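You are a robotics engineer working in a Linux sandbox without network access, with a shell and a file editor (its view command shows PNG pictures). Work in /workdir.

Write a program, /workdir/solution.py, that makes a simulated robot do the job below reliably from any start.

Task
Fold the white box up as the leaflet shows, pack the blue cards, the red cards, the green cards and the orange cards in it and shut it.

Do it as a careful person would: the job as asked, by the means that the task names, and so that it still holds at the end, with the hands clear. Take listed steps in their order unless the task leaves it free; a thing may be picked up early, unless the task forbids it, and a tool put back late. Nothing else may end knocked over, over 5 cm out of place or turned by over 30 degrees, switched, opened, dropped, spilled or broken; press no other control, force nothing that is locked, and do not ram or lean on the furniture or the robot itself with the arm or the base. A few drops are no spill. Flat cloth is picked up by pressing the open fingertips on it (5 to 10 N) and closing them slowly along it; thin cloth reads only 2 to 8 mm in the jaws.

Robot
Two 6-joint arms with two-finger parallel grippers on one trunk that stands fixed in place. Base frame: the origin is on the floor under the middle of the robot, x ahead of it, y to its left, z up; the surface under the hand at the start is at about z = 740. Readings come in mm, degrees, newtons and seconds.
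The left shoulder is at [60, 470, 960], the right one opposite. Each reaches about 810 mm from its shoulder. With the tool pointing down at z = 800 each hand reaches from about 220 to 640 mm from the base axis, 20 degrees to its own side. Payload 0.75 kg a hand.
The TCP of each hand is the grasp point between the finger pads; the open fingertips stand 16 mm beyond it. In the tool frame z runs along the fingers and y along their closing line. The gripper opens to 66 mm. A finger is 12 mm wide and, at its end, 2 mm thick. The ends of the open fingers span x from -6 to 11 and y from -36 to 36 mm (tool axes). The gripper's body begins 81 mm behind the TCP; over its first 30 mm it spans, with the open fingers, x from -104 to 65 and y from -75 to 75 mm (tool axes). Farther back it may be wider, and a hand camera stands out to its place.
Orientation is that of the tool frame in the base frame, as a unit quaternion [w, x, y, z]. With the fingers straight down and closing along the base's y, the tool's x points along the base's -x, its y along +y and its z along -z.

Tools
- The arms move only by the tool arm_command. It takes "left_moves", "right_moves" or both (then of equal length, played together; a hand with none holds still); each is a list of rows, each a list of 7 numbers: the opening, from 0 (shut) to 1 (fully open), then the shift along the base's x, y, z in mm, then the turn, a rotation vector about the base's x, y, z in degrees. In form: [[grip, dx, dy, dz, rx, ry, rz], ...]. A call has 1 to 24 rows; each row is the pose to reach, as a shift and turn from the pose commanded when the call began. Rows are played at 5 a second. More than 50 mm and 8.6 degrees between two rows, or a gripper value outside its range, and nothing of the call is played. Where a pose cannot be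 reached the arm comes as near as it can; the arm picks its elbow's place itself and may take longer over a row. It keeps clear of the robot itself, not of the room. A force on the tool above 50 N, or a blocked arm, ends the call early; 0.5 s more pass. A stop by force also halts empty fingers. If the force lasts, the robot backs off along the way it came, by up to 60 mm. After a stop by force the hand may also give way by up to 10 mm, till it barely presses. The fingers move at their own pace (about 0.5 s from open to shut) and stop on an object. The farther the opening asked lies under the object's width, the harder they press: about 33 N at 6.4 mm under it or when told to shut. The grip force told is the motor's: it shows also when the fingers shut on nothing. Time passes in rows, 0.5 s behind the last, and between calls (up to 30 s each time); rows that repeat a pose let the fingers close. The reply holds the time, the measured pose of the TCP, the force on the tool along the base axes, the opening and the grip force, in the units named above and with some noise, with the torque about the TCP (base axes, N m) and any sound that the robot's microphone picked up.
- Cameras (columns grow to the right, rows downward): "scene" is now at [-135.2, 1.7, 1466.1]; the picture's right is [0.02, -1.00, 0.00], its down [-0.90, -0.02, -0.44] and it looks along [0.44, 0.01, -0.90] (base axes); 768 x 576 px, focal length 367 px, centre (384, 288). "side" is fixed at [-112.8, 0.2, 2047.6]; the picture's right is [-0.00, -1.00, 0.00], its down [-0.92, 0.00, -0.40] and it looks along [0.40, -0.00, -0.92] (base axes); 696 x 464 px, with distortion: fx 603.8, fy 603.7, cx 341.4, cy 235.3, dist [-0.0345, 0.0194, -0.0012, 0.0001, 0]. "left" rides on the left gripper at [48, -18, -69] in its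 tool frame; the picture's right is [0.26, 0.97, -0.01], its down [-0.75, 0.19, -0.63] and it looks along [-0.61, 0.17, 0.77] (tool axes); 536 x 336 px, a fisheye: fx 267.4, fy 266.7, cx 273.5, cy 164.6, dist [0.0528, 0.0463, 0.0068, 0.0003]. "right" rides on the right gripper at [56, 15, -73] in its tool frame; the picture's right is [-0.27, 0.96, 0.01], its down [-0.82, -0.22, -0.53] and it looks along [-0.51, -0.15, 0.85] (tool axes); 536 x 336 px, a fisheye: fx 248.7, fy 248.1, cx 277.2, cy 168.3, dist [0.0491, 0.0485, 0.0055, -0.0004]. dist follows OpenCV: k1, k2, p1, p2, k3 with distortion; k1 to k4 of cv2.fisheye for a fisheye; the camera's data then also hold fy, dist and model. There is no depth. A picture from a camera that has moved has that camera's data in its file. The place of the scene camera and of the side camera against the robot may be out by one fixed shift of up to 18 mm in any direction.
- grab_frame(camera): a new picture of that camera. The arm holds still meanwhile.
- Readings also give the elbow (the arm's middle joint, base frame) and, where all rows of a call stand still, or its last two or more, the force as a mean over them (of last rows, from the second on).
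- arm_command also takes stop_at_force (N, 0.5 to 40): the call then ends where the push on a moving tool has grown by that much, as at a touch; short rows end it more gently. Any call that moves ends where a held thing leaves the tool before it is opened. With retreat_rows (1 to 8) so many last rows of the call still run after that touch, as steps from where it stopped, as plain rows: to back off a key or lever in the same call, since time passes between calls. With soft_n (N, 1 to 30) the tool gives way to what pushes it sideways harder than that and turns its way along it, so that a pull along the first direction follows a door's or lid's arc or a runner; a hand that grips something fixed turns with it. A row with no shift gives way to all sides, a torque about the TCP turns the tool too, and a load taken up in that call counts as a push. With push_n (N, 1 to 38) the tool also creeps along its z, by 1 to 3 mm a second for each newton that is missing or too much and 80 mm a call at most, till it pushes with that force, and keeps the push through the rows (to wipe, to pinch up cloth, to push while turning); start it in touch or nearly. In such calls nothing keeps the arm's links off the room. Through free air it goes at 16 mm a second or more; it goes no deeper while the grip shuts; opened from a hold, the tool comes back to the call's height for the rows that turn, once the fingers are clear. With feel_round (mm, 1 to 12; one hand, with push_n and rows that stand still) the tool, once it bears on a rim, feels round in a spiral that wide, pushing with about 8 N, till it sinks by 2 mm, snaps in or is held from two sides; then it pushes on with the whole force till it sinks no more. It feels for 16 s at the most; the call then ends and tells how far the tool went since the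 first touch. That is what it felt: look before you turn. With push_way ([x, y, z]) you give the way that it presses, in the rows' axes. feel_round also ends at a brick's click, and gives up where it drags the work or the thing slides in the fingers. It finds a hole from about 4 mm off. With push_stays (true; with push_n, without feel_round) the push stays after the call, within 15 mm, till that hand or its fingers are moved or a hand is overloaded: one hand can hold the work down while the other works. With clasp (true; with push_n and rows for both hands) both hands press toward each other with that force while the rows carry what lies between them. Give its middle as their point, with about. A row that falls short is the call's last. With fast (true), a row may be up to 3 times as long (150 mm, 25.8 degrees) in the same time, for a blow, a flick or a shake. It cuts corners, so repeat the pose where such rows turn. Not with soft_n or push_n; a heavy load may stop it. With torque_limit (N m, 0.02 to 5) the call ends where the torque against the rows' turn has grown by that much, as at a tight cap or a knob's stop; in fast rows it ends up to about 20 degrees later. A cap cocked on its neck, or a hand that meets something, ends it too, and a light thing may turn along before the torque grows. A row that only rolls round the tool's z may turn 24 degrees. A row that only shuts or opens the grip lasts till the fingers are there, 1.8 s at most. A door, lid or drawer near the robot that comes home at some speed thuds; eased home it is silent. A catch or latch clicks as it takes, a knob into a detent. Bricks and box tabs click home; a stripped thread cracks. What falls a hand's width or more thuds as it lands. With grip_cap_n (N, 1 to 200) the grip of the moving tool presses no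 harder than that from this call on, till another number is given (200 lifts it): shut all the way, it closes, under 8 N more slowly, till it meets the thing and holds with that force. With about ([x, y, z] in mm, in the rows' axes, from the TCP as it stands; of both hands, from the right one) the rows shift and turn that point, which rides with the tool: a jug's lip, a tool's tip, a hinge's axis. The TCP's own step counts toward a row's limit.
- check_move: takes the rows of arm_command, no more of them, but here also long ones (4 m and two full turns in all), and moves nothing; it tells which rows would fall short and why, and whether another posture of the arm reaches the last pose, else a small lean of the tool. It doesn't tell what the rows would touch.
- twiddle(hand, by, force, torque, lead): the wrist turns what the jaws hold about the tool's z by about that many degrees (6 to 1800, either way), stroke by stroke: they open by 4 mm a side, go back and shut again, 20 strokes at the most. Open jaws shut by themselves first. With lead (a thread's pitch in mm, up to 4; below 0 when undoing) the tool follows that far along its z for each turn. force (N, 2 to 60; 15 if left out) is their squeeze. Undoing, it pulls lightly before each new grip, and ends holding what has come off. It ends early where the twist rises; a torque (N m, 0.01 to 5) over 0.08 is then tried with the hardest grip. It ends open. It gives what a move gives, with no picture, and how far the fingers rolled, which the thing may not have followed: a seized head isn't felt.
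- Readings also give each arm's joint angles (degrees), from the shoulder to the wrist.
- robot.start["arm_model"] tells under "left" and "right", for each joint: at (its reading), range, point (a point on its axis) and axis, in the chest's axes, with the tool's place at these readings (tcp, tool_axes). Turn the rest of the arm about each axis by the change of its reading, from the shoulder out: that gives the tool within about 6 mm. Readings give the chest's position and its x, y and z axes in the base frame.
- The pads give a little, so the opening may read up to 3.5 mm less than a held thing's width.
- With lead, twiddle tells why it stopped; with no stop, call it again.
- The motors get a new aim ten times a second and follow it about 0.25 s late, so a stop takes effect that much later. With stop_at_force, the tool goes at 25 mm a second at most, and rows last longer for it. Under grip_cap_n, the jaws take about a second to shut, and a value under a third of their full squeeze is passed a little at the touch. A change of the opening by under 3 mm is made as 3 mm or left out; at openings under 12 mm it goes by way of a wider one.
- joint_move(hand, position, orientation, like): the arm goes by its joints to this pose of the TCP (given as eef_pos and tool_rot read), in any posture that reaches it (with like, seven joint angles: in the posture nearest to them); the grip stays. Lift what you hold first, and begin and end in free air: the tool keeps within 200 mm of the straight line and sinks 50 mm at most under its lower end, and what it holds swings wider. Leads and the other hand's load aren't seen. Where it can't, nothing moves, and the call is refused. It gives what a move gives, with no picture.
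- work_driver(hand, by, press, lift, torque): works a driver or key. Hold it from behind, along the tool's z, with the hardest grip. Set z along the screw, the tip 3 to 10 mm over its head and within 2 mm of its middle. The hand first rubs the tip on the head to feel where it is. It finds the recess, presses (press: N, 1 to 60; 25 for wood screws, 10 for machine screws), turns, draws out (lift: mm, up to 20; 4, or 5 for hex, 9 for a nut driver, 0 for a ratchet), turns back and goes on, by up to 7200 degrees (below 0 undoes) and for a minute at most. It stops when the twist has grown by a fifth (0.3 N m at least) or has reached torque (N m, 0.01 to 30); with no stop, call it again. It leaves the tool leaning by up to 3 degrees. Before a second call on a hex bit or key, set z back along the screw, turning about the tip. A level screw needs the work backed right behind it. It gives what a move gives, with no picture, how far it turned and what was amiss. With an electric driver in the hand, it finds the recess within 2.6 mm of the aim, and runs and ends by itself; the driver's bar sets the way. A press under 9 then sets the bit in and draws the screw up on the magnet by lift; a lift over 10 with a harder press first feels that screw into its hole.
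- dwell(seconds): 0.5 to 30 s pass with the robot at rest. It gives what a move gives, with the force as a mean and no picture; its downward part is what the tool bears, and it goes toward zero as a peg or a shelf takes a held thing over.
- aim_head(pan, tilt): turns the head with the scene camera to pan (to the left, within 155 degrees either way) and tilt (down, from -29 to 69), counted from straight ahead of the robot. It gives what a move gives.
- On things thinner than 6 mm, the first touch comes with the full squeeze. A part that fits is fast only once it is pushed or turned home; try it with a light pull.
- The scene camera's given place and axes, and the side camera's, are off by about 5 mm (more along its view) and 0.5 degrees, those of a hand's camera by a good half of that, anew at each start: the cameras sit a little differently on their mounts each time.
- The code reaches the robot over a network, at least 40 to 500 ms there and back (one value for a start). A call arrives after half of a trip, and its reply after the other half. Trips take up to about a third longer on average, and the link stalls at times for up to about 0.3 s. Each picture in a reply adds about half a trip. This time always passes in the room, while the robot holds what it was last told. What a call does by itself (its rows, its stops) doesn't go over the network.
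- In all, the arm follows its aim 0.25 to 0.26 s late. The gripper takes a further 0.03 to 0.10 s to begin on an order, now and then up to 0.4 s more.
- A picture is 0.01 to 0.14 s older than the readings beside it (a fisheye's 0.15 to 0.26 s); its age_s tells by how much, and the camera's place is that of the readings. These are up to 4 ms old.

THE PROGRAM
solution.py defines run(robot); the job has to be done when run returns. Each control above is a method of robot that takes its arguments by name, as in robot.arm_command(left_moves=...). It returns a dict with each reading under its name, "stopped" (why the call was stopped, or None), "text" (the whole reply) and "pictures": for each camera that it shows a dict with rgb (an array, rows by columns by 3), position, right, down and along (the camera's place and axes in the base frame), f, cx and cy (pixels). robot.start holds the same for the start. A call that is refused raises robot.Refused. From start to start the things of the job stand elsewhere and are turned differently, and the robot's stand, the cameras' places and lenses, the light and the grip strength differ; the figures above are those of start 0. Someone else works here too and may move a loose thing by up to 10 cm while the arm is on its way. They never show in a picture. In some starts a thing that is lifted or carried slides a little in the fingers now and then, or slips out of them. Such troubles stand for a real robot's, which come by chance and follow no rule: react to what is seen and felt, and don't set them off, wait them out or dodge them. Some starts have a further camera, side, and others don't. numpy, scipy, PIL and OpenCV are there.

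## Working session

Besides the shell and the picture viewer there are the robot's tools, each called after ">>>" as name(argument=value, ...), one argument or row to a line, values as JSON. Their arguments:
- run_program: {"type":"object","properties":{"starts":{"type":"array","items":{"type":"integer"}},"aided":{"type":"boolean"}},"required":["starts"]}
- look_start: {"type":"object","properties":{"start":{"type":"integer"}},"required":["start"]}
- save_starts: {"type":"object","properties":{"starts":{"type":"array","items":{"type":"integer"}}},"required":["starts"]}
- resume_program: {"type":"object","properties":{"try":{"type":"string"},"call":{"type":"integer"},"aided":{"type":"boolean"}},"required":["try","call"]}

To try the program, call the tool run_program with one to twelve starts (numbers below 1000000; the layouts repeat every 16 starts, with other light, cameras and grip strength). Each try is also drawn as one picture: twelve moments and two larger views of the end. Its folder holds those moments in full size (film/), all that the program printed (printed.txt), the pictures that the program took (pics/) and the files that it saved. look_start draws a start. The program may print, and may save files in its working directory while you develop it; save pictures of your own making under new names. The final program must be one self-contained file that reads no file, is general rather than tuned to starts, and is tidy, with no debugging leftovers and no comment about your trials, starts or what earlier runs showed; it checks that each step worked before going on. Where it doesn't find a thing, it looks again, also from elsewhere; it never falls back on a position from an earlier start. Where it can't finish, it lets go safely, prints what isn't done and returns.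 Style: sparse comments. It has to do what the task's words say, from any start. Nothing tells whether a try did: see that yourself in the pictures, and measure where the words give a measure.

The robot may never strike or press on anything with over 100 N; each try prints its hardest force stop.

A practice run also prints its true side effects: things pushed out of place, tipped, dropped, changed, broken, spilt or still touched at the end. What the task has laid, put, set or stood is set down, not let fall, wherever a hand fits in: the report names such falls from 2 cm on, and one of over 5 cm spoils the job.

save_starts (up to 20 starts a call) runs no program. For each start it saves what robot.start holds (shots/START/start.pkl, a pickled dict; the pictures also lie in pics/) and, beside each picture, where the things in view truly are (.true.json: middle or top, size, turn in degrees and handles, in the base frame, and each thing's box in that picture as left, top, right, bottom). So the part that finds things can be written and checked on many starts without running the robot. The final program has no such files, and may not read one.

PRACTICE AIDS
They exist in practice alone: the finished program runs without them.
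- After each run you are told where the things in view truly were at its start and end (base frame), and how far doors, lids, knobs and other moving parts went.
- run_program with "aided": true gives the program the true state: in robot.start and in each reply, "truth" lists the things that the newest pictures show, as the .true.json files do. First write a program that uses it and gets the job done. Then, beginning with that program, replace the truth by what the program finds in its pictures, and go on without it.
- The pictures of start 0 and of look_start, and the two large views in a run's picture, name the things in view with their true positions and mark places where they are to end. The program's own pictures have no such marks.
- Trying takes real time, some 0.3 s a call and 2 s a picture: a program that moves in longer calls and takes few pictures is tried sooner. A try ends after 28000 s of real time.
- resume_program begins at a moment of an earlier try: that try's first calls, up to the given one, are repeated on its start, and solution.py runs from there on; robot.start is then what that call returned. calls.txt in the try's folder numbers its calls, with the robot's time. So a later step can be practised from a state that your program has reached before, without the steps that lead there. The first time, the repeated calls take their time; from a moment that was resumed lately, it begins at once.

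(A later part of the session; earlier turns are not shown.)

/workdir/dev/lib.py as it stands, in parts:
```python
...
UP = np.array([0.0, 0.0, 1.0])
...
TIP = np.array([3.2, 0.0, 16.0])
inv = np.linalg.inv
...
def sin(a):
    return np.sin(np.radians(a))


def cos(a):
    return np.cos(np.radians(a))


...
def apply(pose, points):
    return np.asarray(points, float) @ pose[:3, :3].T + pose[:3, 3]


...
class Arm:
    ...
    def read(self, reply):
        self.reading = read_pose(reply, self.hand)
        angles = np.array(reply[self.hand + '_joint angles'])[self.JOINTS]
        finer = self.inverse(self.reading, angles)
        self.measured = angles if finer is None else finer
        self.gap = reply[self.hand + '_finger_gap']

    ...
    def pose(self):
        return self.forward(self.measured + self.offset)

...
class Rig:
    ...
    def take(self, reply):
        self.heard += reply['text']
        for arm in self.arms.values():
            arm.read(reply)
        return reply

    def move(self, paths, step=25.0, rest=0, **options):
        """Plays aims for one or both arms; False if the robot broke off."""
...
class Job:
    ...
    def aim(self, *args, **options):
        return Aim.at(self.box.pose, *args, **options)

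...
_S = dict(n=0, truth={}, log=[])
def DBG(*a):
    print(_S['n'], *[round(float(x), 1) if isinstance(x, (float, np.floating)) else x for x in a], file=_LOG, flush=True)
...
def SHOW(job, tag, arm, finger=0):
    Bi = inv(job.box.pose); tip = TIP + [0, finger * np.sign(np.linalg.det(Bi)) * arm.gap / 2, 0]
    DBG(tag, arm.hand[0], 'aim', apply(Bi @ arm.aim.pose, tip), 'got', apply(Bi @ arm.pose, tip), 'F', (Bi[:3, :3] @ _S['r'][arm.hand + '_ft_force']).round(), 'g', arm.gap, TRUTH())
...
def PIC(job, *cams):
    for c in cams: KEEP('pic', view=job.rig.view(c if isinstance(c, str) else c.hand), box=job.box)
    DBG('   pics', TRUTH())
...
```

>>> resume_program(
  try="006_start0",
  call=35,
  aided=true,
)

```text
start 0: the program ran to its end; ended at 149 s after 42 calls; force stops 0; side effects: cardbox is still touched; picture: runs/007_start0/film.png
truly, at the start (base frame, mm): white box middle [396.0, -119.0, 742.0], turned -13.0 degrees; blue cards middle [296.0, -354.0, 750.0], turned 15.0 degrees; white box inside top [396.0, -117.0, 743.0], turned -13.0 degrees; red cards middle [373.0, 264.0, 750.0], turned -36.0 degrees; green cards middle [515.0, -391.0, 750.0], turned -160.0 degrees; orange cards middle [445.0, 348.0, 750.0], turned 169.0 degrees; white box right front ear middle [498.0, -254.0, 742.0], turned to -0.0 degrees (shut 90.0, open 0.0); white box wall top middle [365.0, -250.0, 742.0], turned to -0.0 degrees (shut 90.0, open 0.0); white box inner wall middle [358.0, -276.0, 742.0], turned to -0.0 degrees (shut 90.0, open 0.0); white box front wall middle [371.0, -222.0, 742.0], turned to -0.0 degrees (shut 90.0, open 0.0); white box left lid wing middle [327.0, 114.0, 742.0], turned to 0.0 degrees (shut 90.0, open 0.0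); white box left back ear middle [293.0, 14.0, 742.0], turned to 0.0 degrees (shut 90.0, open 0.0); white box right side middle [523.0, -149.0, 742.0], turned to 0.0 degrees (shut 90.0, open 0.0); white box lid middle [444.0, 83.0, 742.0], turned to 0.0 degrees (shut 90.0, open 0.0); white box back wall middle [420.0, -16.0, 742.0], turned to -0.0 degrees (shut 90.0, open 0.0); white box lid flap middle [466.0, 177.0, 742.0], turned to 0.0 degrees (shut 90.0, open 0.0)
truly, at the end (base frame, mm): white box middle [388.0, -120.0, 742.0], turned -16.0 degrees; blue cards middle [296.0, -354.0, 750.0], turned 15.0 degrees; white box inside top [389.0, -118.0, 743.0], turned -16.0 degrees; red cards middle [374.0, 265.0, 750.0], turned -36.0 degrees; green cards middle [515.0, -391.0, 750.0], turned -160.0 degrees; orange cards middle [445.0, 348.0, 750.0], turned 169.0 degrees; white box right side middle [515.0, -155.0, 742.0], turned to 0.0 degrees (shut 90.0, open 0.0); white box back wall middle [418.0, -17.0, 742.0], turned to 0.0 degrees (shut 90.0, open 0.0); white box right front ear middle [485.0, -259.0, 742.0], turned to 0.0 degrees (shut 90.0, open 0.0); white box left back ear middle [291.0, 18.0, 742.0], turned to 0.0 degrees (shut 90.0, open 0.0); white box left side middle [262.0, -84.0, 742.0], turned to 0.0 degrees (shut 90.0, open 0.0); white box right back ear middle [543.0, -54.0, 742.0], turned to 0.0 degrees (shut 90.0, open 0.0); white box lid middle [445.0, 80.0, 742.0], turned to -0.0 degrees (shut 90.0, open 0.0); white box front wall middle [359.0, -222.0, 742.0], turned to 0.0 degrees (shut 90.0, open 0.0); white box wall top middle [352.0, -249.0, 742.0], turned to -0.0 degrees (shut 90.0, open 0.0); white box left lid wing middle [330.0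, 116.0, 742.0], turned to 0.0 degrees (shut 90.0, open 0.0)
truly, parts that move: white box right front ear turns from 90 (shut) to 0 (open) degrees: -0 at the start, -0 to -0 on the way, 0 at the end; white box wall top turns from 90 (shut) to 0 (open) degrees: -0 at the start, -0 to -0 on the way, -0 at the end; white box inner wall turns from 90 (shut) to 0 (open) degrees: -0 at the start, -0 to -0 on the way, -0 at the end; white box front wall turns from 90 (shut) to 0 (open) degrees: -0 at the start, -0 to -0 on the way, 0 at the end; white box left lid wing turns from 90 (shut) to 0 (open) degrees: 0 at the start, 0 to 0 on the way, 0 at the end; white box left back ear turns from 90 (shut) to 0 (open) degrees: 0 at the start, 0 to 0 on the way, 0 at the end; white box right side turns from 90 (shut) to 0 (open) degrees: 0 at the start, 0 to 8.9 on the way, 0 at the end; white box lid turns from 90 (shut) to 0 (open) degrees: 0 at the start, 0 to 0 on the way, -0 at the end
```

```bash
cd /workdir; ./lg
```

```text
runs/007_start0 21:52
36    pics | T [396, -119, 742] y-13 t0 
40 in r aim [156.  -30.    1.6] got [154.  -33.3   1.9] F [11.  1.  0.] g 50.7 | T [395, -119, 742] y-14 t0 
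41 arc3 r aim [155.9 -30.    4.2] got [153.4 -33.4   2.3] F [11.  2. -4.] g 50.4 | T [395, -119, 742] y-14 t0 
42 arc8 r aim [155.6 -30.    8.5] got [152.8 -33.6   4.6] F [10.  2. -5.] g 50.4 | T [394, -118, 742] y-14 t0 Rside=3
43 arc15 r aim [154.6 -30.   14.4] got [152.4 -34.    9.2] F [13.  5. -6.] g 50.4 | T [394, -118, 742] y-14 t0 Rside=9
44 arc28 r aim [150.2 -30.   25. ] got [127.6 -23.4  15.1] F [ 7.  6. -3.] g 49.2 | T [393, -119, 742] y-14 t0 
46 in r aim [155.9 -30.    1.7] got [151.9 -33.    1.9] F [15. -0.  2.] g 50.4 | T [393, -119, 742] y-14 t0 
47 arc3 r aim [156.1 -30.    4.2] got [151.6 -33.    1.9] F [14.  2. -5.] g 50.7 | T [393, -119, 742] y-14 t0 
48 arc8 r aim [155.8 -30.    8.5] got [151.1 -33.2   5.8] F [15.  3. -5.] g 50.7 | T [393, -118, 742] y-14 t0 Rside=5
49 arc15 r aim [154.8 -30.   14.4] got [150.4 -33.6   8.6] F [15.  4. -5.] g 50.7 | T [392, -119, 742] y-14 t0 Rside=8
50 arc28 r aim [150.2 -30.   25. ] got [115.6 -18.8  10.2] F [ 5.  5. -4.] g 49.2 | T [391, -119, 742] y-15 t0 
52 in r aim [155.9 -30.    0.4] got [149.6 -31.7   0.2] F [14.  3.  4.] g 50.4 | T [391, -119, 742] y-15 t0 
53 arc3 r aim [156.1 -30.    3. ] got [149.3 -31.8   1.3] F [15.  5. -4.] g 50.7 | T [391, -119, 742] y-15 t0 
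54 arc8 r aim [155.6 -30.    7.3] got [149.3 -31.9   3.2] F [16.  5. -4.] g 50.4 | T [391, -119, 742] y-15 t0 Rside=3
55 arc15 r aim [154.9 -30.   13.1] got [148.2 -32.7   7.4] F [14.  2. -5.] g 51.0 | T [391, -119, 742] y-15 t0 Rside=8
56 arc28 r aim [150.2 -30.   23.8] got [115.8 -19.3  10.5] F [ 7.  7. -4.] g 49.2 | T [390, -119, 742] y-15 t0 
58 in r aim [156.  -30.    1.6] got [148.9 -33.4   2.8] F [19.  2.  2.] g 50.7 | T [390, -119, 742] y-15 t0 
59 arc3 r aim [156.  -30.    4.2] got [148.7 -33.2   4.5] F [ 7. -6. -1.] g 50.7 | T [390, -119, 742] y-15 t0 Rside=2
60 arc8 r aim [155.9 -30.    8.4] got [148.4 -33.4   5. ] F [21.  4. -3.] g 51.0 | T [390, -119, 742] y-15 t0 Rside=3
61 arc15 r aim [154.9 -30.   14.3] got [147.6 -34.9   8.3] F [20.  4. -4.] g 51.0 | T [389, -119, 742] y-16 t0 Rside=7
62 arc28 r aim [150.3 -30.   25.2] got [106.3 -13.7   8.6] F [ 7.  6. -3.] g 49.2 | T [388, -120, 742] y-16 t0 
63 arc40 r aim [144.8 -30.   33.9] got [103.1 -16.8  13.9] F [ 8.  6. -4.] g 49.2 | T [388, -120, 742] y-16 t0 
64 arc55 r aim [135.6 -30.   42.9] got [101.7 -21.8  20.3] F [ 8.  7. -4.] g 49.2 | T [388, -120, 742] y-16 t0 
65    pics | T [388, -120, 742] y-16 t0 
66 off r aim [162.6 -30.    4.9] got [162.7 -29.5   6.9] F [-8. -5.  2.] g 49.2 | T [388, -120, 742] y-16 t0 
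67 arc75 r aim [120.3 -30.   37.6] got [115.4 -27.8  37.3] F [ 8.  5. -3.] g 49.2 | T [388, -120, 742] y-16 t0 
68 back r aim [151.9 -30.   15.1] got [150.8 -29.2  18. ] F [-7. -5.  1.] g 49.2 | T [388, -120, 742] y-16 t0 
69 arc105 r aim [ 98.3 -30.   38.6] got [ 91.4 -26.9  36.6] F [ 8.  5. -3.] g 49.2 | T [388, -120, 742] y-16 t0 
70    pics | T [388, -120, 742] y-16 t0 
71 back r aim [151.9 -30.   15.1] got [151.7 -29.6  16.3] F [-7. -4.  2.] g 49.2 | T [388, -120, 742] y-16 t0 
72 arc135 r aim [ 81.7 -30.   29.9] got [ 77.1 -29.2  28.1] F [ 8.  5. -3.] g 49.2 | T [388, -120, 742] y-16 t0 
73    pics | T [388, -120, 742] y-16 t0 
74 back r aim [151.9 -30.   15.1] got [151.7 -29.9  17.3] F [-8. -5.  1.] g 49.2 | T [388, -120, 742] y-16 t0 
75 dwell l aim [-20.   45.    4.8] got [-26.1  43.9   4.7] F [-2.  1. 33.] g 0.0 | T [388, -120, 742] y-16 t0 
77    pics | T [388, -120, 742] y-16 t0 
```

```bash
cd /workdir
cat > dev/e3.py <<'E'
def main(job, resumed):
    rig = job.rig
    L, F = job.lid_arm, job.front_arm
    PIC(job, 'scene')
    now = lambda n: _S['truth']['white box ' + n]['now']
    hs, ws = (-12, 22, 90), (8, -20, -90)
    rig.move({L: [job.aim((-20, 45, 100), hs, 0), job.aim((-20, 45, 12), hs, 0)], F: [job.aim((162, -30, 100), ws, 50, 1), job.aim((162, -30, 10), ws, 50, 1)]})
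    rig.move({L: [job.aim((-20, 45, 3), hs, 0), job.aim((-20, 45, 3), hs, 0, force=(0, 0, -32))]}, step=5)
    def arc(a, r, dz, N, T, down=0):
        rad = np.array([cos(a), 0, sin(a)]); tan = np.array([-sin(a), 0, cos(a)])
        return job.aim(np.array([106.5, -30, 1.5 - dz]) + r * rad - 1.5 * tan, ws, 50, 1, -N * rad + T * tan - down * UP)
    tip = lambda: apply(inv(job.box.pose) @ F.pose, TIP + [0, F.gap / 2, 0])
    for N, T, ws in ((10, 0, (8, -20, -90)), (10, .3, (8, -20, -90)), (6, .3, (12, -20, -90))):
        rig.move({F: [job.aim((162, -30, 15), ws, 50, 1), job.aim((162, -30, 0), ws, 50, 1, (0, 0, -6))]}, step=8)
        rig.move({F: [arc(0, 49.2, 0, 4, 0, 6), arc(0, 49.2, 0, N + 2, 0, 6)]}, step=3); SHOW(job, 'in', F, 1); p0 = tip()
        for a in list(range(6, 31, 2)) + [35, 40, 45, 50]:
            rig.move({F: [arc(a, 49.2, 0, N, T * min(a, 15))]}, step=4)
            d = tip() - p0; DBG(a, now('right side'), 'slip', d[2] - 49.2 * sin(now('right side')), d, (job.box.pose[:3, :3].T @ _S['r']['right_ft_force']).round(), _S['truth']['white box']['tilt'])
            if a > 12 and now('right side') < 2: break
        if now('right side') > 10: break
    else: return
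    PIC(job, F)
    rig.move({F: [arc(35, 49.2, 0, 0, 0), arc(30, 62, 0, 0, 0), job.aim((163, -30, 3), ws, 50, 1)]}, step=8); SHOW(job, 'off', F, 1)
    last = 15
    for top in (75, 105, 135):
        rig.move({F: [arc(a, 49.2, 10, 5, 4) if a < 80 else arc(a, 36, 0, 0, 5) for a in range(last, top + 1, 15)]}, step=5); SHOW(job, 'arc%d' % top, F, 1)
        if top > 100: PIC(job, F)
        last = 30
        rig.move({F: [arc(a, 52, 13, 0, 0) if a < 80 else arc(a, 36, 0, 0, 0) for a in range(top, last - 1, -15)]}, step=8); SHOW(job, 'back', F, 1)
    rig.take(rig.robot.dwell(seconds=30)); SHOW(job, 'dwell', L)
    PIC(job, F, 'scene')
E
./build e3 006:cal
```

```text
resume runs/006_start0 call 35
```

>>> resume_program(
  try="006_start0",
  call=35,
  aided=true,
)

```text
start 0: the program ran to its end; ended at 99 s after 38 calls; force stops 0; side effects: cardbox is still touched; picture: runs/008_start0/film.png
truly, at the start (base frame, mm): white box middle [396.0, -119.0, 742.0], turned -13.0 degrees; blue cards middle [296.0, -354.0, 750.0], turned 15.0 degrees; white box inside top [396.0, -117.0, 743.0], turned -13.0 degrees; red cards middle [373.0, 264.0, 750.0], turned -36.0 degrees; green cards middle [515.0, -391.0, 750.0], turned -160.0 degrees; orange cards middle [445.0, 348.0, 750.0], turned 169.0 degrees; white box right front ear middle [498.0, -254.0, 742.0], turned to -0.0 degrees (shut 90.0, open 0.0); white box wall top middle [365.0, -250.0, 742.0], turned to -0.0 degrees (shut 90.0, open 0.0); white box inner wall middle [358.0, -276.0, 742.0], turned to -0.0 degrees (shut 90.0, open 0.0); white box front wall middle [371.0, -222.0, 742.0], turned to -0.0 degrees (shut 90.0, open 0.0); white box left lid wing middle [327.0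, 114.0, 742.0], turned to 0.0 degrees (shut 90.0, open 0.0); white box left back ear middle [293.0, 14.0, 742.0], turned to 0.0 degrees (shut 90.0, open 0.0); white box right side middle [523.0, -149.0, 742.0], turned to 0.0 degrees (shut 90.0, open 0.0); white box lid middle [444.0, 83.0, 742.0], turned to 0.0 degrees (shut 90.0, open 0.0); white box back wall middle [420.0, -16.0, 742.0], turned to -0.0 degrees (shut 90.0, open 0.0); white box lid flap middle [466.0, 177.0, 742.0], turned to 0.0 degrees (shut 90.0, open 0.0)
truly, at the end (base frame, mm): white box middle [391.0, -121.0, 742.0], turned -15.0 degrees; blue cards middle [296.0, -354.0, 750.0], turned 15.0 degrees; white box inside top [392.0, -120.0, 743.0], turned -15.0 degrees; red cards middle [373.0, 264.0, 750.0], turned -36.0 degrees; green cards middle [515.0, -391.0, 750.0], turned -160.0 degrees; orange cards middle [445.0, 348.0, 750.0], turned 169.0 degrees; white box right side middle [518.0, -156.0, 743.0], turned to 1.7 degrees (shut 90.0, open 0.0); white box back wall middle [419.0, -19.0, 742.0], turned to 0.0 degrees (shut 90.0, open 0.0); white box right front ear middle [490.0, -259.0, 743.0], turned to 0.0 degrees (shut 90.0, open 0.0); white box left back ear middle [293.0, 15.0, 742.0], turned to 0.0 degrees (shut 90.0, open 0.0); white box left side middle [265.0, -87.0, 742.0], turned to 0.0 degrees (shut 90.0, open 0.0); white box right back ear middle [546.0, -53.0, 743.0], turned to 0.0 degrees (shut 90.0, open 0.0); white box front wall middle [364.0, -224.0, 742.0], turned to 0.0 degrees (shut 90.0, open 0.0); white box lid middle [446.0, 79.0, 742.0], turned to -0.0 degrees (shut 90.0, open 0.0); white box wall top middle [356.0, -251.0, 742.0], turned to -0.0 degrees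 (shut 90.0, open 0.0); white box left lid wing middle [330.0, 114.0, 742.0], turned to 0.0 degrees (shut 90.0, open 0.0)
truly, parts that move: white box right front ear turns from 90 (shut) to 0 (open) degrees: -0 at the start, -0 to -0 on the way, 0 at the end; white box wall top turns from 90 (shut) to 0 (open) degrees: -0 at the start, -0 to -0 on the way, -0 at the end; white box inner wall turns from 90 (shut) to 0 (open) degrees: -0 at the start, -0 to -0 on the way, -0 at the end; white box front wall turns from 90 (shut) to 0 (open) degrees: -0 at the start, -0 to -0 on the way, 0 at the end; white box left lid wing turns from 90 (shut) to 0 (open) degrees: 0 at the start, 0 to 0 on the way, 0 at the end; white box left back ear turns from 90 (shut) to 0 (open) degrees: 0 at the start, 0 to 0 on the way, 0 at the end; white box right side turns from 90 (shut) to 0 (open) degrees: 0 at the start, 0 to 15.4 on the way, 1.7 at the end; white box lid turns from 90 (shut) to 0 (open) degrees: 0 at the start, 0 to 0 on the way, -0 at the end
```

```bash
cd /workdir; ./lg
```

```text
runs/008_start0 22:02
36    pics | T [396, -119, 742] y-13 t0 
40 in r aim [156.  -30.    1.6] got [154.8 -34.1   1.8] F [16.  2.  1.] g 50.7 | T [396, -120, 742] y-13 t0 
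41 6 2.3 slip 0.1 [-0.8 -1.   2.1] [13.  1. -4.] 0
42 8 2.8 slip 0.2 [-1.  -1.2  2.6] [16.  2. -4.] 0
43 10 4.8 slip -0.1 [-1.2 -1.4  4. ] [14.  2. -5.] 0
44 12 5.9 slip -0.2 [-1.5 -1.6  4.9] [13.  2. -5.] 0
45 14 6.7 slip -0.2 [-2.  -1.7  5.5] [15.  2. -5.] 0
46 16 8.4 slip -0.2 [-2.2 -2.1  7. ] [16.  4. -5.] 0
47 18 9.7 slip -0.1 [-2.5 -2.1  8.1] [15.  4. -7.] 0
48 20 10.2 slip 0.3 [-3.3 -3.5  9. ] [12.  2. -4.] 0
49 22 11.5 slip 0.0 [-3.8 -4.2  9.8] [15.  3. -7.] 0
50 24 12.5 slip 0.2 [-4.1 -4.2 10.8] [15.  3. -6.] 0
51 26 14.0 slip 0.3 [-4.7 -4.5 12.2] [15.  4. -6.] 0
52 28 0.1 slip 11.7 [-33.   13.6  11.7] [ 4.  5. -3.] 0
54 in r aim [155.9 -30.    1.7] got [151.6 -32.5   1.7] F [11.  0.  2.] g 50.4 | T [393, -121, 742] y-15 t0 
55 6 4.6 slip -0.3 [-0.3  0.   3.6] [13.  2. -5.] 0
56 8 6.3 slip -0.2 [-0.6 -0.1  5.2] [14.  5. -6.] 0
57 10 7.9 slip 0.0 [-0.9 -0.4  6.8] [14.  2. -5.] 0
58 12 8.9 slip -0.1 [-1.  -0.4  7.5] [14.  4. -6.] 0
59 14 10.6 slip -0.2 [-1.3 -0.6  8.8] [14.  5. -6.] 0
60 16 13.0 slip 0.0 [-1.8 -0.9 11.1] [14.  4. -7.] 0
61 18 14.3 slip -0.3 [-2.4 -1.3 11.9] [12.  0. -7.] 0
62 20 15.4 slip -0.3 [-2.8 -1.5 12.8] [15.  3. -6.] 0
63 22 1.0 slip 13.9 [-24.1  11.7  14.7] [ 6.  5. -3.] 0
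65 in r aim [156.3 -30.    1.5] got [151.7 -32.9   2. ] F [ 3. -1.  1.] g 51.3 | T [391, -121, 742] y-15 t0 
66 6 4.6 slip -1.0 [-1.2  0.3  2.9] [11.  3. -5.] 0
67 8 5.0 slip -0.9 [-1.1  0.3  3.4] [ 6. -0. -5.] 0
68 10 7.5 slip -0.6 [-1.5  0.6  5.8] [ 9.  3. -5.] 0
69 12 9.2 slip -0.6 [-1.6  0.6  7.3] [ 9.  2. -6.] 0
70 14 10.5 slip -1.0 [-1.6  0.6  7.9] [10.  4. -8.] 0
71 16 12.1 slip -0.8 [-1.9  0.5  9.6] [12.  3. -6.] 0
72 18 14.4 slip -0.5 [-2.5  0.5 11.7] [12.  5. -6.] 0
73 20 1.7 slip 13.6 [-12.5   8.   15.1] [ 4.  4. -4.] 0
```

```bash
cd /workdir
python3 - <<'E'
s=open('dev/e3.py').read()
s=s.replace("((10, 0, (8, -20, -90)), (10, .3, (8, -20, -90)), (6, .3, (12, -20, -90)))","((22, .4, (8, -20, -90)), (32, .4, (8, -20, -90)))")
s=s.replace("rig.move({F: [arc(0, 49.2, 0, 4, 0, 6), arc(0, 49.2, 0, N + 2, 0, 6)]}, step=3)","rig.move({F: [arc(0, 49.2, 0, 6, 0, 6)]}, step=3); rig.move({F: [arc(0, 49.2, 0, N, 0, 6)], L: [job.aim((-20, 45, 3), hs, 0, force=(N - 7, 0, -32))]}, step=3)")
s=s.replace("list(range(6, 31, 2)) + [35, 40, 45, 50]","list(range(6, 31, 4)) + [35, 40, 45, 50]").replace("min(a, 15)","min(a, 20)")
s=s.replace("        if now('right side') > 10: break\n","        rig.move({F: [arc(a, 49.2, 0, 8, 5)], L: [job.aim((-20, 45, 3), hs, 0, force=(0, 0, -32))]})\n        if now('right side') > 10: break\n")
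s=s.replace("if a > 12 and now('right side') < 2","if a > 12 and now('right side') < a - 18")
open('dev/e3.py','w').write(s)
E
./build e3 006:cal
```

```text
resume runs/006_start0 call 35
```

>>> resume_program(
  try="006_start0",
  call=35,
  aided=true,
)

```text
start 0: the program ran to its end; ended at 134 s after 31 calls; force stops 0; side effects: cardbox is still touched; picture: runs/009_start0/film.png
truly, at the start (base frame, mm): white box middle [396.0, -119.0, 742.0], turned -13.0 degrees; blue cards middle [296.0, -354.0, 750.0], turned 15.0 degrees; white box inside top [396.0, -117.0, 743.0], turned -13.0 degrees; red cards middle [373.0, 264.0, 750.0], turned -36.0 degrees; green cards middle [515.0, -391.0, 750.0], turned -160.0 degrees; orange cards middle [445.0, 348.0, 750.0], turned 169.0 degrees; white box right front ear middle [498.0, -254.0, 742.0], turned to -0.0 degrees (shut 90.0, open 0.0); white box wall top middle [365.0, -250.0, 742.0], turned to -0.0 degrees (shut 90.0, open 0.0); white box inner wall middle [358.0, -276.0, 742.0], turned to -0.0 degrees (shut 90.0, open 0.0); white box front wall middle [371.0, -222.0, 742.0], turned to -0.0 degrees (shut 90.0, open 0.0); white box left lid wing middle [327.0, 114.0, 742.0], turned to 0.0 degrees (shut 90.0, open 0.0); white box left back ear middle [293.0, 14.0, 742.0], turned to 0.0 degrees (shut 90.0, open 0.0); white box right side middle [523.0, -149.0, 742.0], turned to 0.0 degrees (shut 90.0, open 0.0); white box lid middle [444.0, 83.0, 742.0], turned to 0.0 degrees (shut 90.0, open 0.0); white box back wall middle [420.0, -16.0, 742.0], turned to -0.0 degrees (shut 90.0, open 0.0); white box lid flap middle [466.0, 177.0, 742.0], turned to 0.0 degrees (shut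 90.0, open 0.0)
truly, at the end (base frame, mm): white box middle [393.0, -120.0, 742.0], turned -15.0 degrees; blue cards middle [296.0, -354.0, 750.0], turned 15.0 degrees; white box inside top [393.0, -119.0, 743.0], turned -15.0 degrees; red cards middle [373.0, 265.0, 750.0], turned -36.0 degrees; green cards middle [515.0, -391.0, 750.0], turned -160.0 degrees; orange cards middle [445.0, 348.0, 750.0], turned 169.0 degrees; white box right side middle [506.0, -151.0, 764.0], turned to 65.4 degrees (shut 90.0, open 0.0); white box back wall middle [421.0, -18.0, 742.0], turned to 0.0 degrees (shut 90.0, open 0.0); white box right front ear middle [477.0, -255.0, 764.0], turned to 0.0 degrees (shut 90.0, open 0.0); white box left back ear middle [294.0, 16.0, 742.0], turned to 0.0 degrees (shut 90.0, open 0.0); white box left side middle [266.0, -86.0, 742.0], turned to 0.0 degrees (shut 90.0, open 0.0); white box right back ear middle [533.0, -49.0, 764.0], turned to 0.1 degrees (shut 90.0, open 0.0); white box front wall middle [365.0, -223.0, 742.0], turned to 0.0 degrees (shut 90.0, open 0.0); white box lid middle [447.0, 80.0, 742.0], turned to -0.0 degrees (shut 90.0, open 0.0); white box wall top middle [358.0, -250.0, 742.0], turned to -0.0 degrees (shut 90.0, open 0.0); white box left lid wing middle [331.0, 114.0, 742.0], turned to 0.0 degrees (shut 90.0, open 0.0)
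truly, parts that move: white box right front ear turns from 90 (shut) to 0 (open) degrees: -0 at the start, -0 to -0 on the way, 0 at the end; white box wall top turns from 90 (shut) to 0 (open) degrees: -0 at the start, -0 to -0 on the way, -0 at the end; white box inner wall turns from 90 (shut) to 0 (open) degrees: -0 at the start, -0 to -0 on the way, -0 at the end; white box front wall turns from 90 (shut) to 0 (open) degrees: -0 at the start, -0 to -0 on the way, 0 at the end; white box left lid wing turns from 90 (shut) to 0 (open) degrees: 0 at the start, 0 to 0 on the way, 0 at the end; white box left back ear turns from 90 (shut) to 0 (open) degrees: 0 at the start, 0 to 0 on the way, 0 at the end; white box right side turns from 90 (shut) to 0 (open) degrees: 0 at the start, 0 to 128.4 on the way, 65.4 at the end; white box lid turns from 90 (shut) to 0 (open) degrees: 0 at the start, 0 to 0 on the way, -0 at the end
```

```bash
cd /workdir; ./lg
```

```text
runs/009_start0 22:05
36    pics | T [396, -119, 742] y-13 t0 
41 in r aim [157.1 -30.    1.5] got [154.5 -34.2   2. ] F [22. -0.  3.] g 52.8 | T [396, -119, 742] y-14 t0 
42 6 3.9 slip -0.6 [-1.5 -2.2  2.8] [24. -1. -4.] 0
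43 10 8.1 slip -0.3 [-1.8 -2.4  6.6] [25.  0. -2.] 0
44 14 11.2 slip -0.1 [-2.6 -2.6  9.4] [23.  1. -3.] 0
45 18 14.3 slip -0.4 [-3.3 -3.3 11.8] [24.  1. -4.] 0
46 22 19.1 slip -0.4 [-4.9 -3.7 15.7] [23. -0. -2.] 0
47 26 25.0 slip -0.2 [-6.8 -3.9 20.6] [23.  1.  1.] 0
48 30 28.3 slip -0.2 [-8.2 -4.  23.1] [21. -1.  1.] 0
49 35 33.6 slip -0.5 [-10.5  -4.   26.7] [18. -2.  3.] 0
50 40 39.3 slip -0.5 [-13.1  -4.5  30.7] [20. -1.  5.] 0
51 45 43.4 slip -0.3 [-15.6  -4.2  33.5] [19. -2.  6.] 0
52 50 47.7 slip -0.3 [-18.2  -4.3  36.1] [19. -1.  7.] 0
54    pics | T [393, -120, 742] y-15 t0 Rside=49
55 off r aim [163.  -30.    4.7] got [163.1 -29.8   7.2] F [-6. -5.  2.] g 50.1 | T [393, -120, 742] y-15 t0 Rside=22
56 arc75 r aim [120.9 -30.   40.3] got [112.6 -28.2  35.4] F [10.  7. -4.] g 50.4 | T [393, -120, 742] y-15 t0 Rside=78
57 back r aim [152.3 -30.   14.9] got [152.9 -29.5  17.4] F [-6. -5.  1.] g 50.1 | T [393, -120, 742] y-15 t0 Rside=37
58 arc105 r aim [ 99.  -30.   38.3] got [ 97.4 -30.6  36.8] F [11.  6. -5.] g 50.7 | T [393, -120, 742] y-15 t0 Rside=102
59    pics | T [393, -120, 742] y-15 t0 Rside=102
60 back r aim [152.3 -30.   14.9] got [152.2 -28.6  16.8] F [-7. -4.  2.] g 50.1 | T [393, -120, 742] y-15 t0 Rside=51
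61 arc135 r aim [ 82.5 -30.   29.6] got [ 83.3 -31.4  30.3] F [ 9.  5. -1.] g 50.7 | T [393, -120, 742] y-15 t0 Rside=128
62    pics | T [393, -120, 742] y-15 t0 Rside=128
63 back r aim [152.3 -30.   14.9] got [152.  -30.3  16.8] F [-6. -4.  1.] g 50.1 | T [393, -120, 742] y-15 t0 Rside=65
64 dwell l aim [-20.   45.    4.8] got [-22.6  43.6   4.5] F [ 5. -4. 32.] g 0.0 | T [393, -120, 742] y-15 t0 Rside=65
66    pics | T [393, -120, 742] y-15 t0 Rside=65
```

```bash
cd /workdir && ls . src dev runs && cat build lg m && wc -l src/*.py dev/*.py
```

```text
.:
build
dev
lg
m
mkexp
mont.py
pics
runs
shots
solution.py
src
start0

dev:
avg.npy
cam.py
e1.py
e2.py
e3.py
err.py
err2.py
exp_base.py
fing.py
fits.pkl
fitsag.py
flat.py
hook.py
kin.py
lib.py

runs:
002_start0
003_start0
004_start0
004_start12
004_start3
006_start0
007_start0
008_start0
009_start0

src:
a_core.py
b_vision.py
c_rig.py
d_job.py
#!/usr/bin/env python3
# ./build            -> final solution.py (debug lines stripped)
# ./build e3 [RUN:ckpt] -> dev build with dev/hook.py and dev/e3.py (main(job, resumed)); prints try/call to resume
import sys,glob,re,zlib,base64,pickle,os
os.chdir('/workdir')
src=''.join(open(f).read() for f in sorted(glob.glob('src/*.py')))
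open('dev/lib.py','w').write(src+open('dev/hook.py').read().replace("open('log.txt', 'w')","__import__('sys').stdout"))
if len(sys.argv)==1:
    src=''.join(l for l in src.splitlines(True) if not re.match(r'\s*(DBG|SHOW|CKPT|PIC|KEEP)\(',l))
else:
    res=None
    if len(sys.argv)>2:
        r,c=sys.argv[2].split(':'); d=sorted(glob.glob(f'runs/{r}' if '_' in r else f'runs/{r}_*'))[-1]; b=open(f'{d}/ck_{c}.pkl','rb').read()
        res=(c,base64.b64encode(zlib.compress(b)).decode()); print('resume',d,'call',pickle.loads(b)[0])
    src+=open('dev/hook.py').read()+'RESUME = %r\n'%(res,)+open(f'dev/{sys.argv[1]}.py').read()
compile(src,'solution.py','exec')
open('solution.py','w').write(src)
#!/bin/bash
cd /workdir; d=$(ls -d runs/* | tail -1); echo $d $(date +%H:%M); cat $d/log.txt
#!/usr/bin/env python3
# ./m RUN cols width CALLNUM... (pictures by call number from log.pkl; a-b ranges ok) -> pics/a.png
import sys,glob,os,pickle
from PIL import Image, ImageDraw
a=sys.argv[1:]
d=sorted(glob.glob('/workdir/runs/'+('*' if a[0]=='.' else a[0] if '_' in a[0] else a[0]+'_*')))[-1]
cols=int(a[1]); w=int(a[2]); h=w*336//536
P={n:(c,p['rgb']) for n,_,_,r in pickle.load(open(d+'/log.pkl','rb'))[0] for c,p in r['pictures'].items()}
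fs=[]
for x in a[3:]:
    lo,hi=(x.split('-')*2)[:2]; fs+=[n for n in P if int(lo)<=n<=int(hi) and P[n][0] not in os.environ.get('SKIP','')]
W=Image.new('RGB',(cols*w,((len(fs)+cols-1)//cols)*h))
crop=eval(os.environ.get('CROP','(234,200,534,388)'))
for k,n in enumerate(fs):
    c,im=P[n]; im=Image.fromarray(im)
    if c=='scene': im=im.crop(crop)
    elif c!='side': im=im.rotate(180)
    im=im.resize((w,h),Image.LANCZOS); ImageDraw.Draw(im).text((3,3),f'{n} {c}',fill=(255,255,0))
    W.paste(im,((k%cols)*w,(k//cols)*h))
W.save('/workdir/pics/a.png')
  200 src/a_core.py
  326 src/b_vision.py
   68 src/c_rig.py
   83 src/d_job.py
   31 dev/cam.py
   26 dev/e1.py
   27 dev/e2.py
   32 dev/e3.py
   32 dev/err.py
   28 dev/err2.py
   62 dev/exp_base.py
   31 dev/fing.py
   30 dev/fitsag.py
   79 dev/flat.py
   73 dev/hook.py
   24 dev/kin.py
  750 dev/lib.py
 1902 total
```

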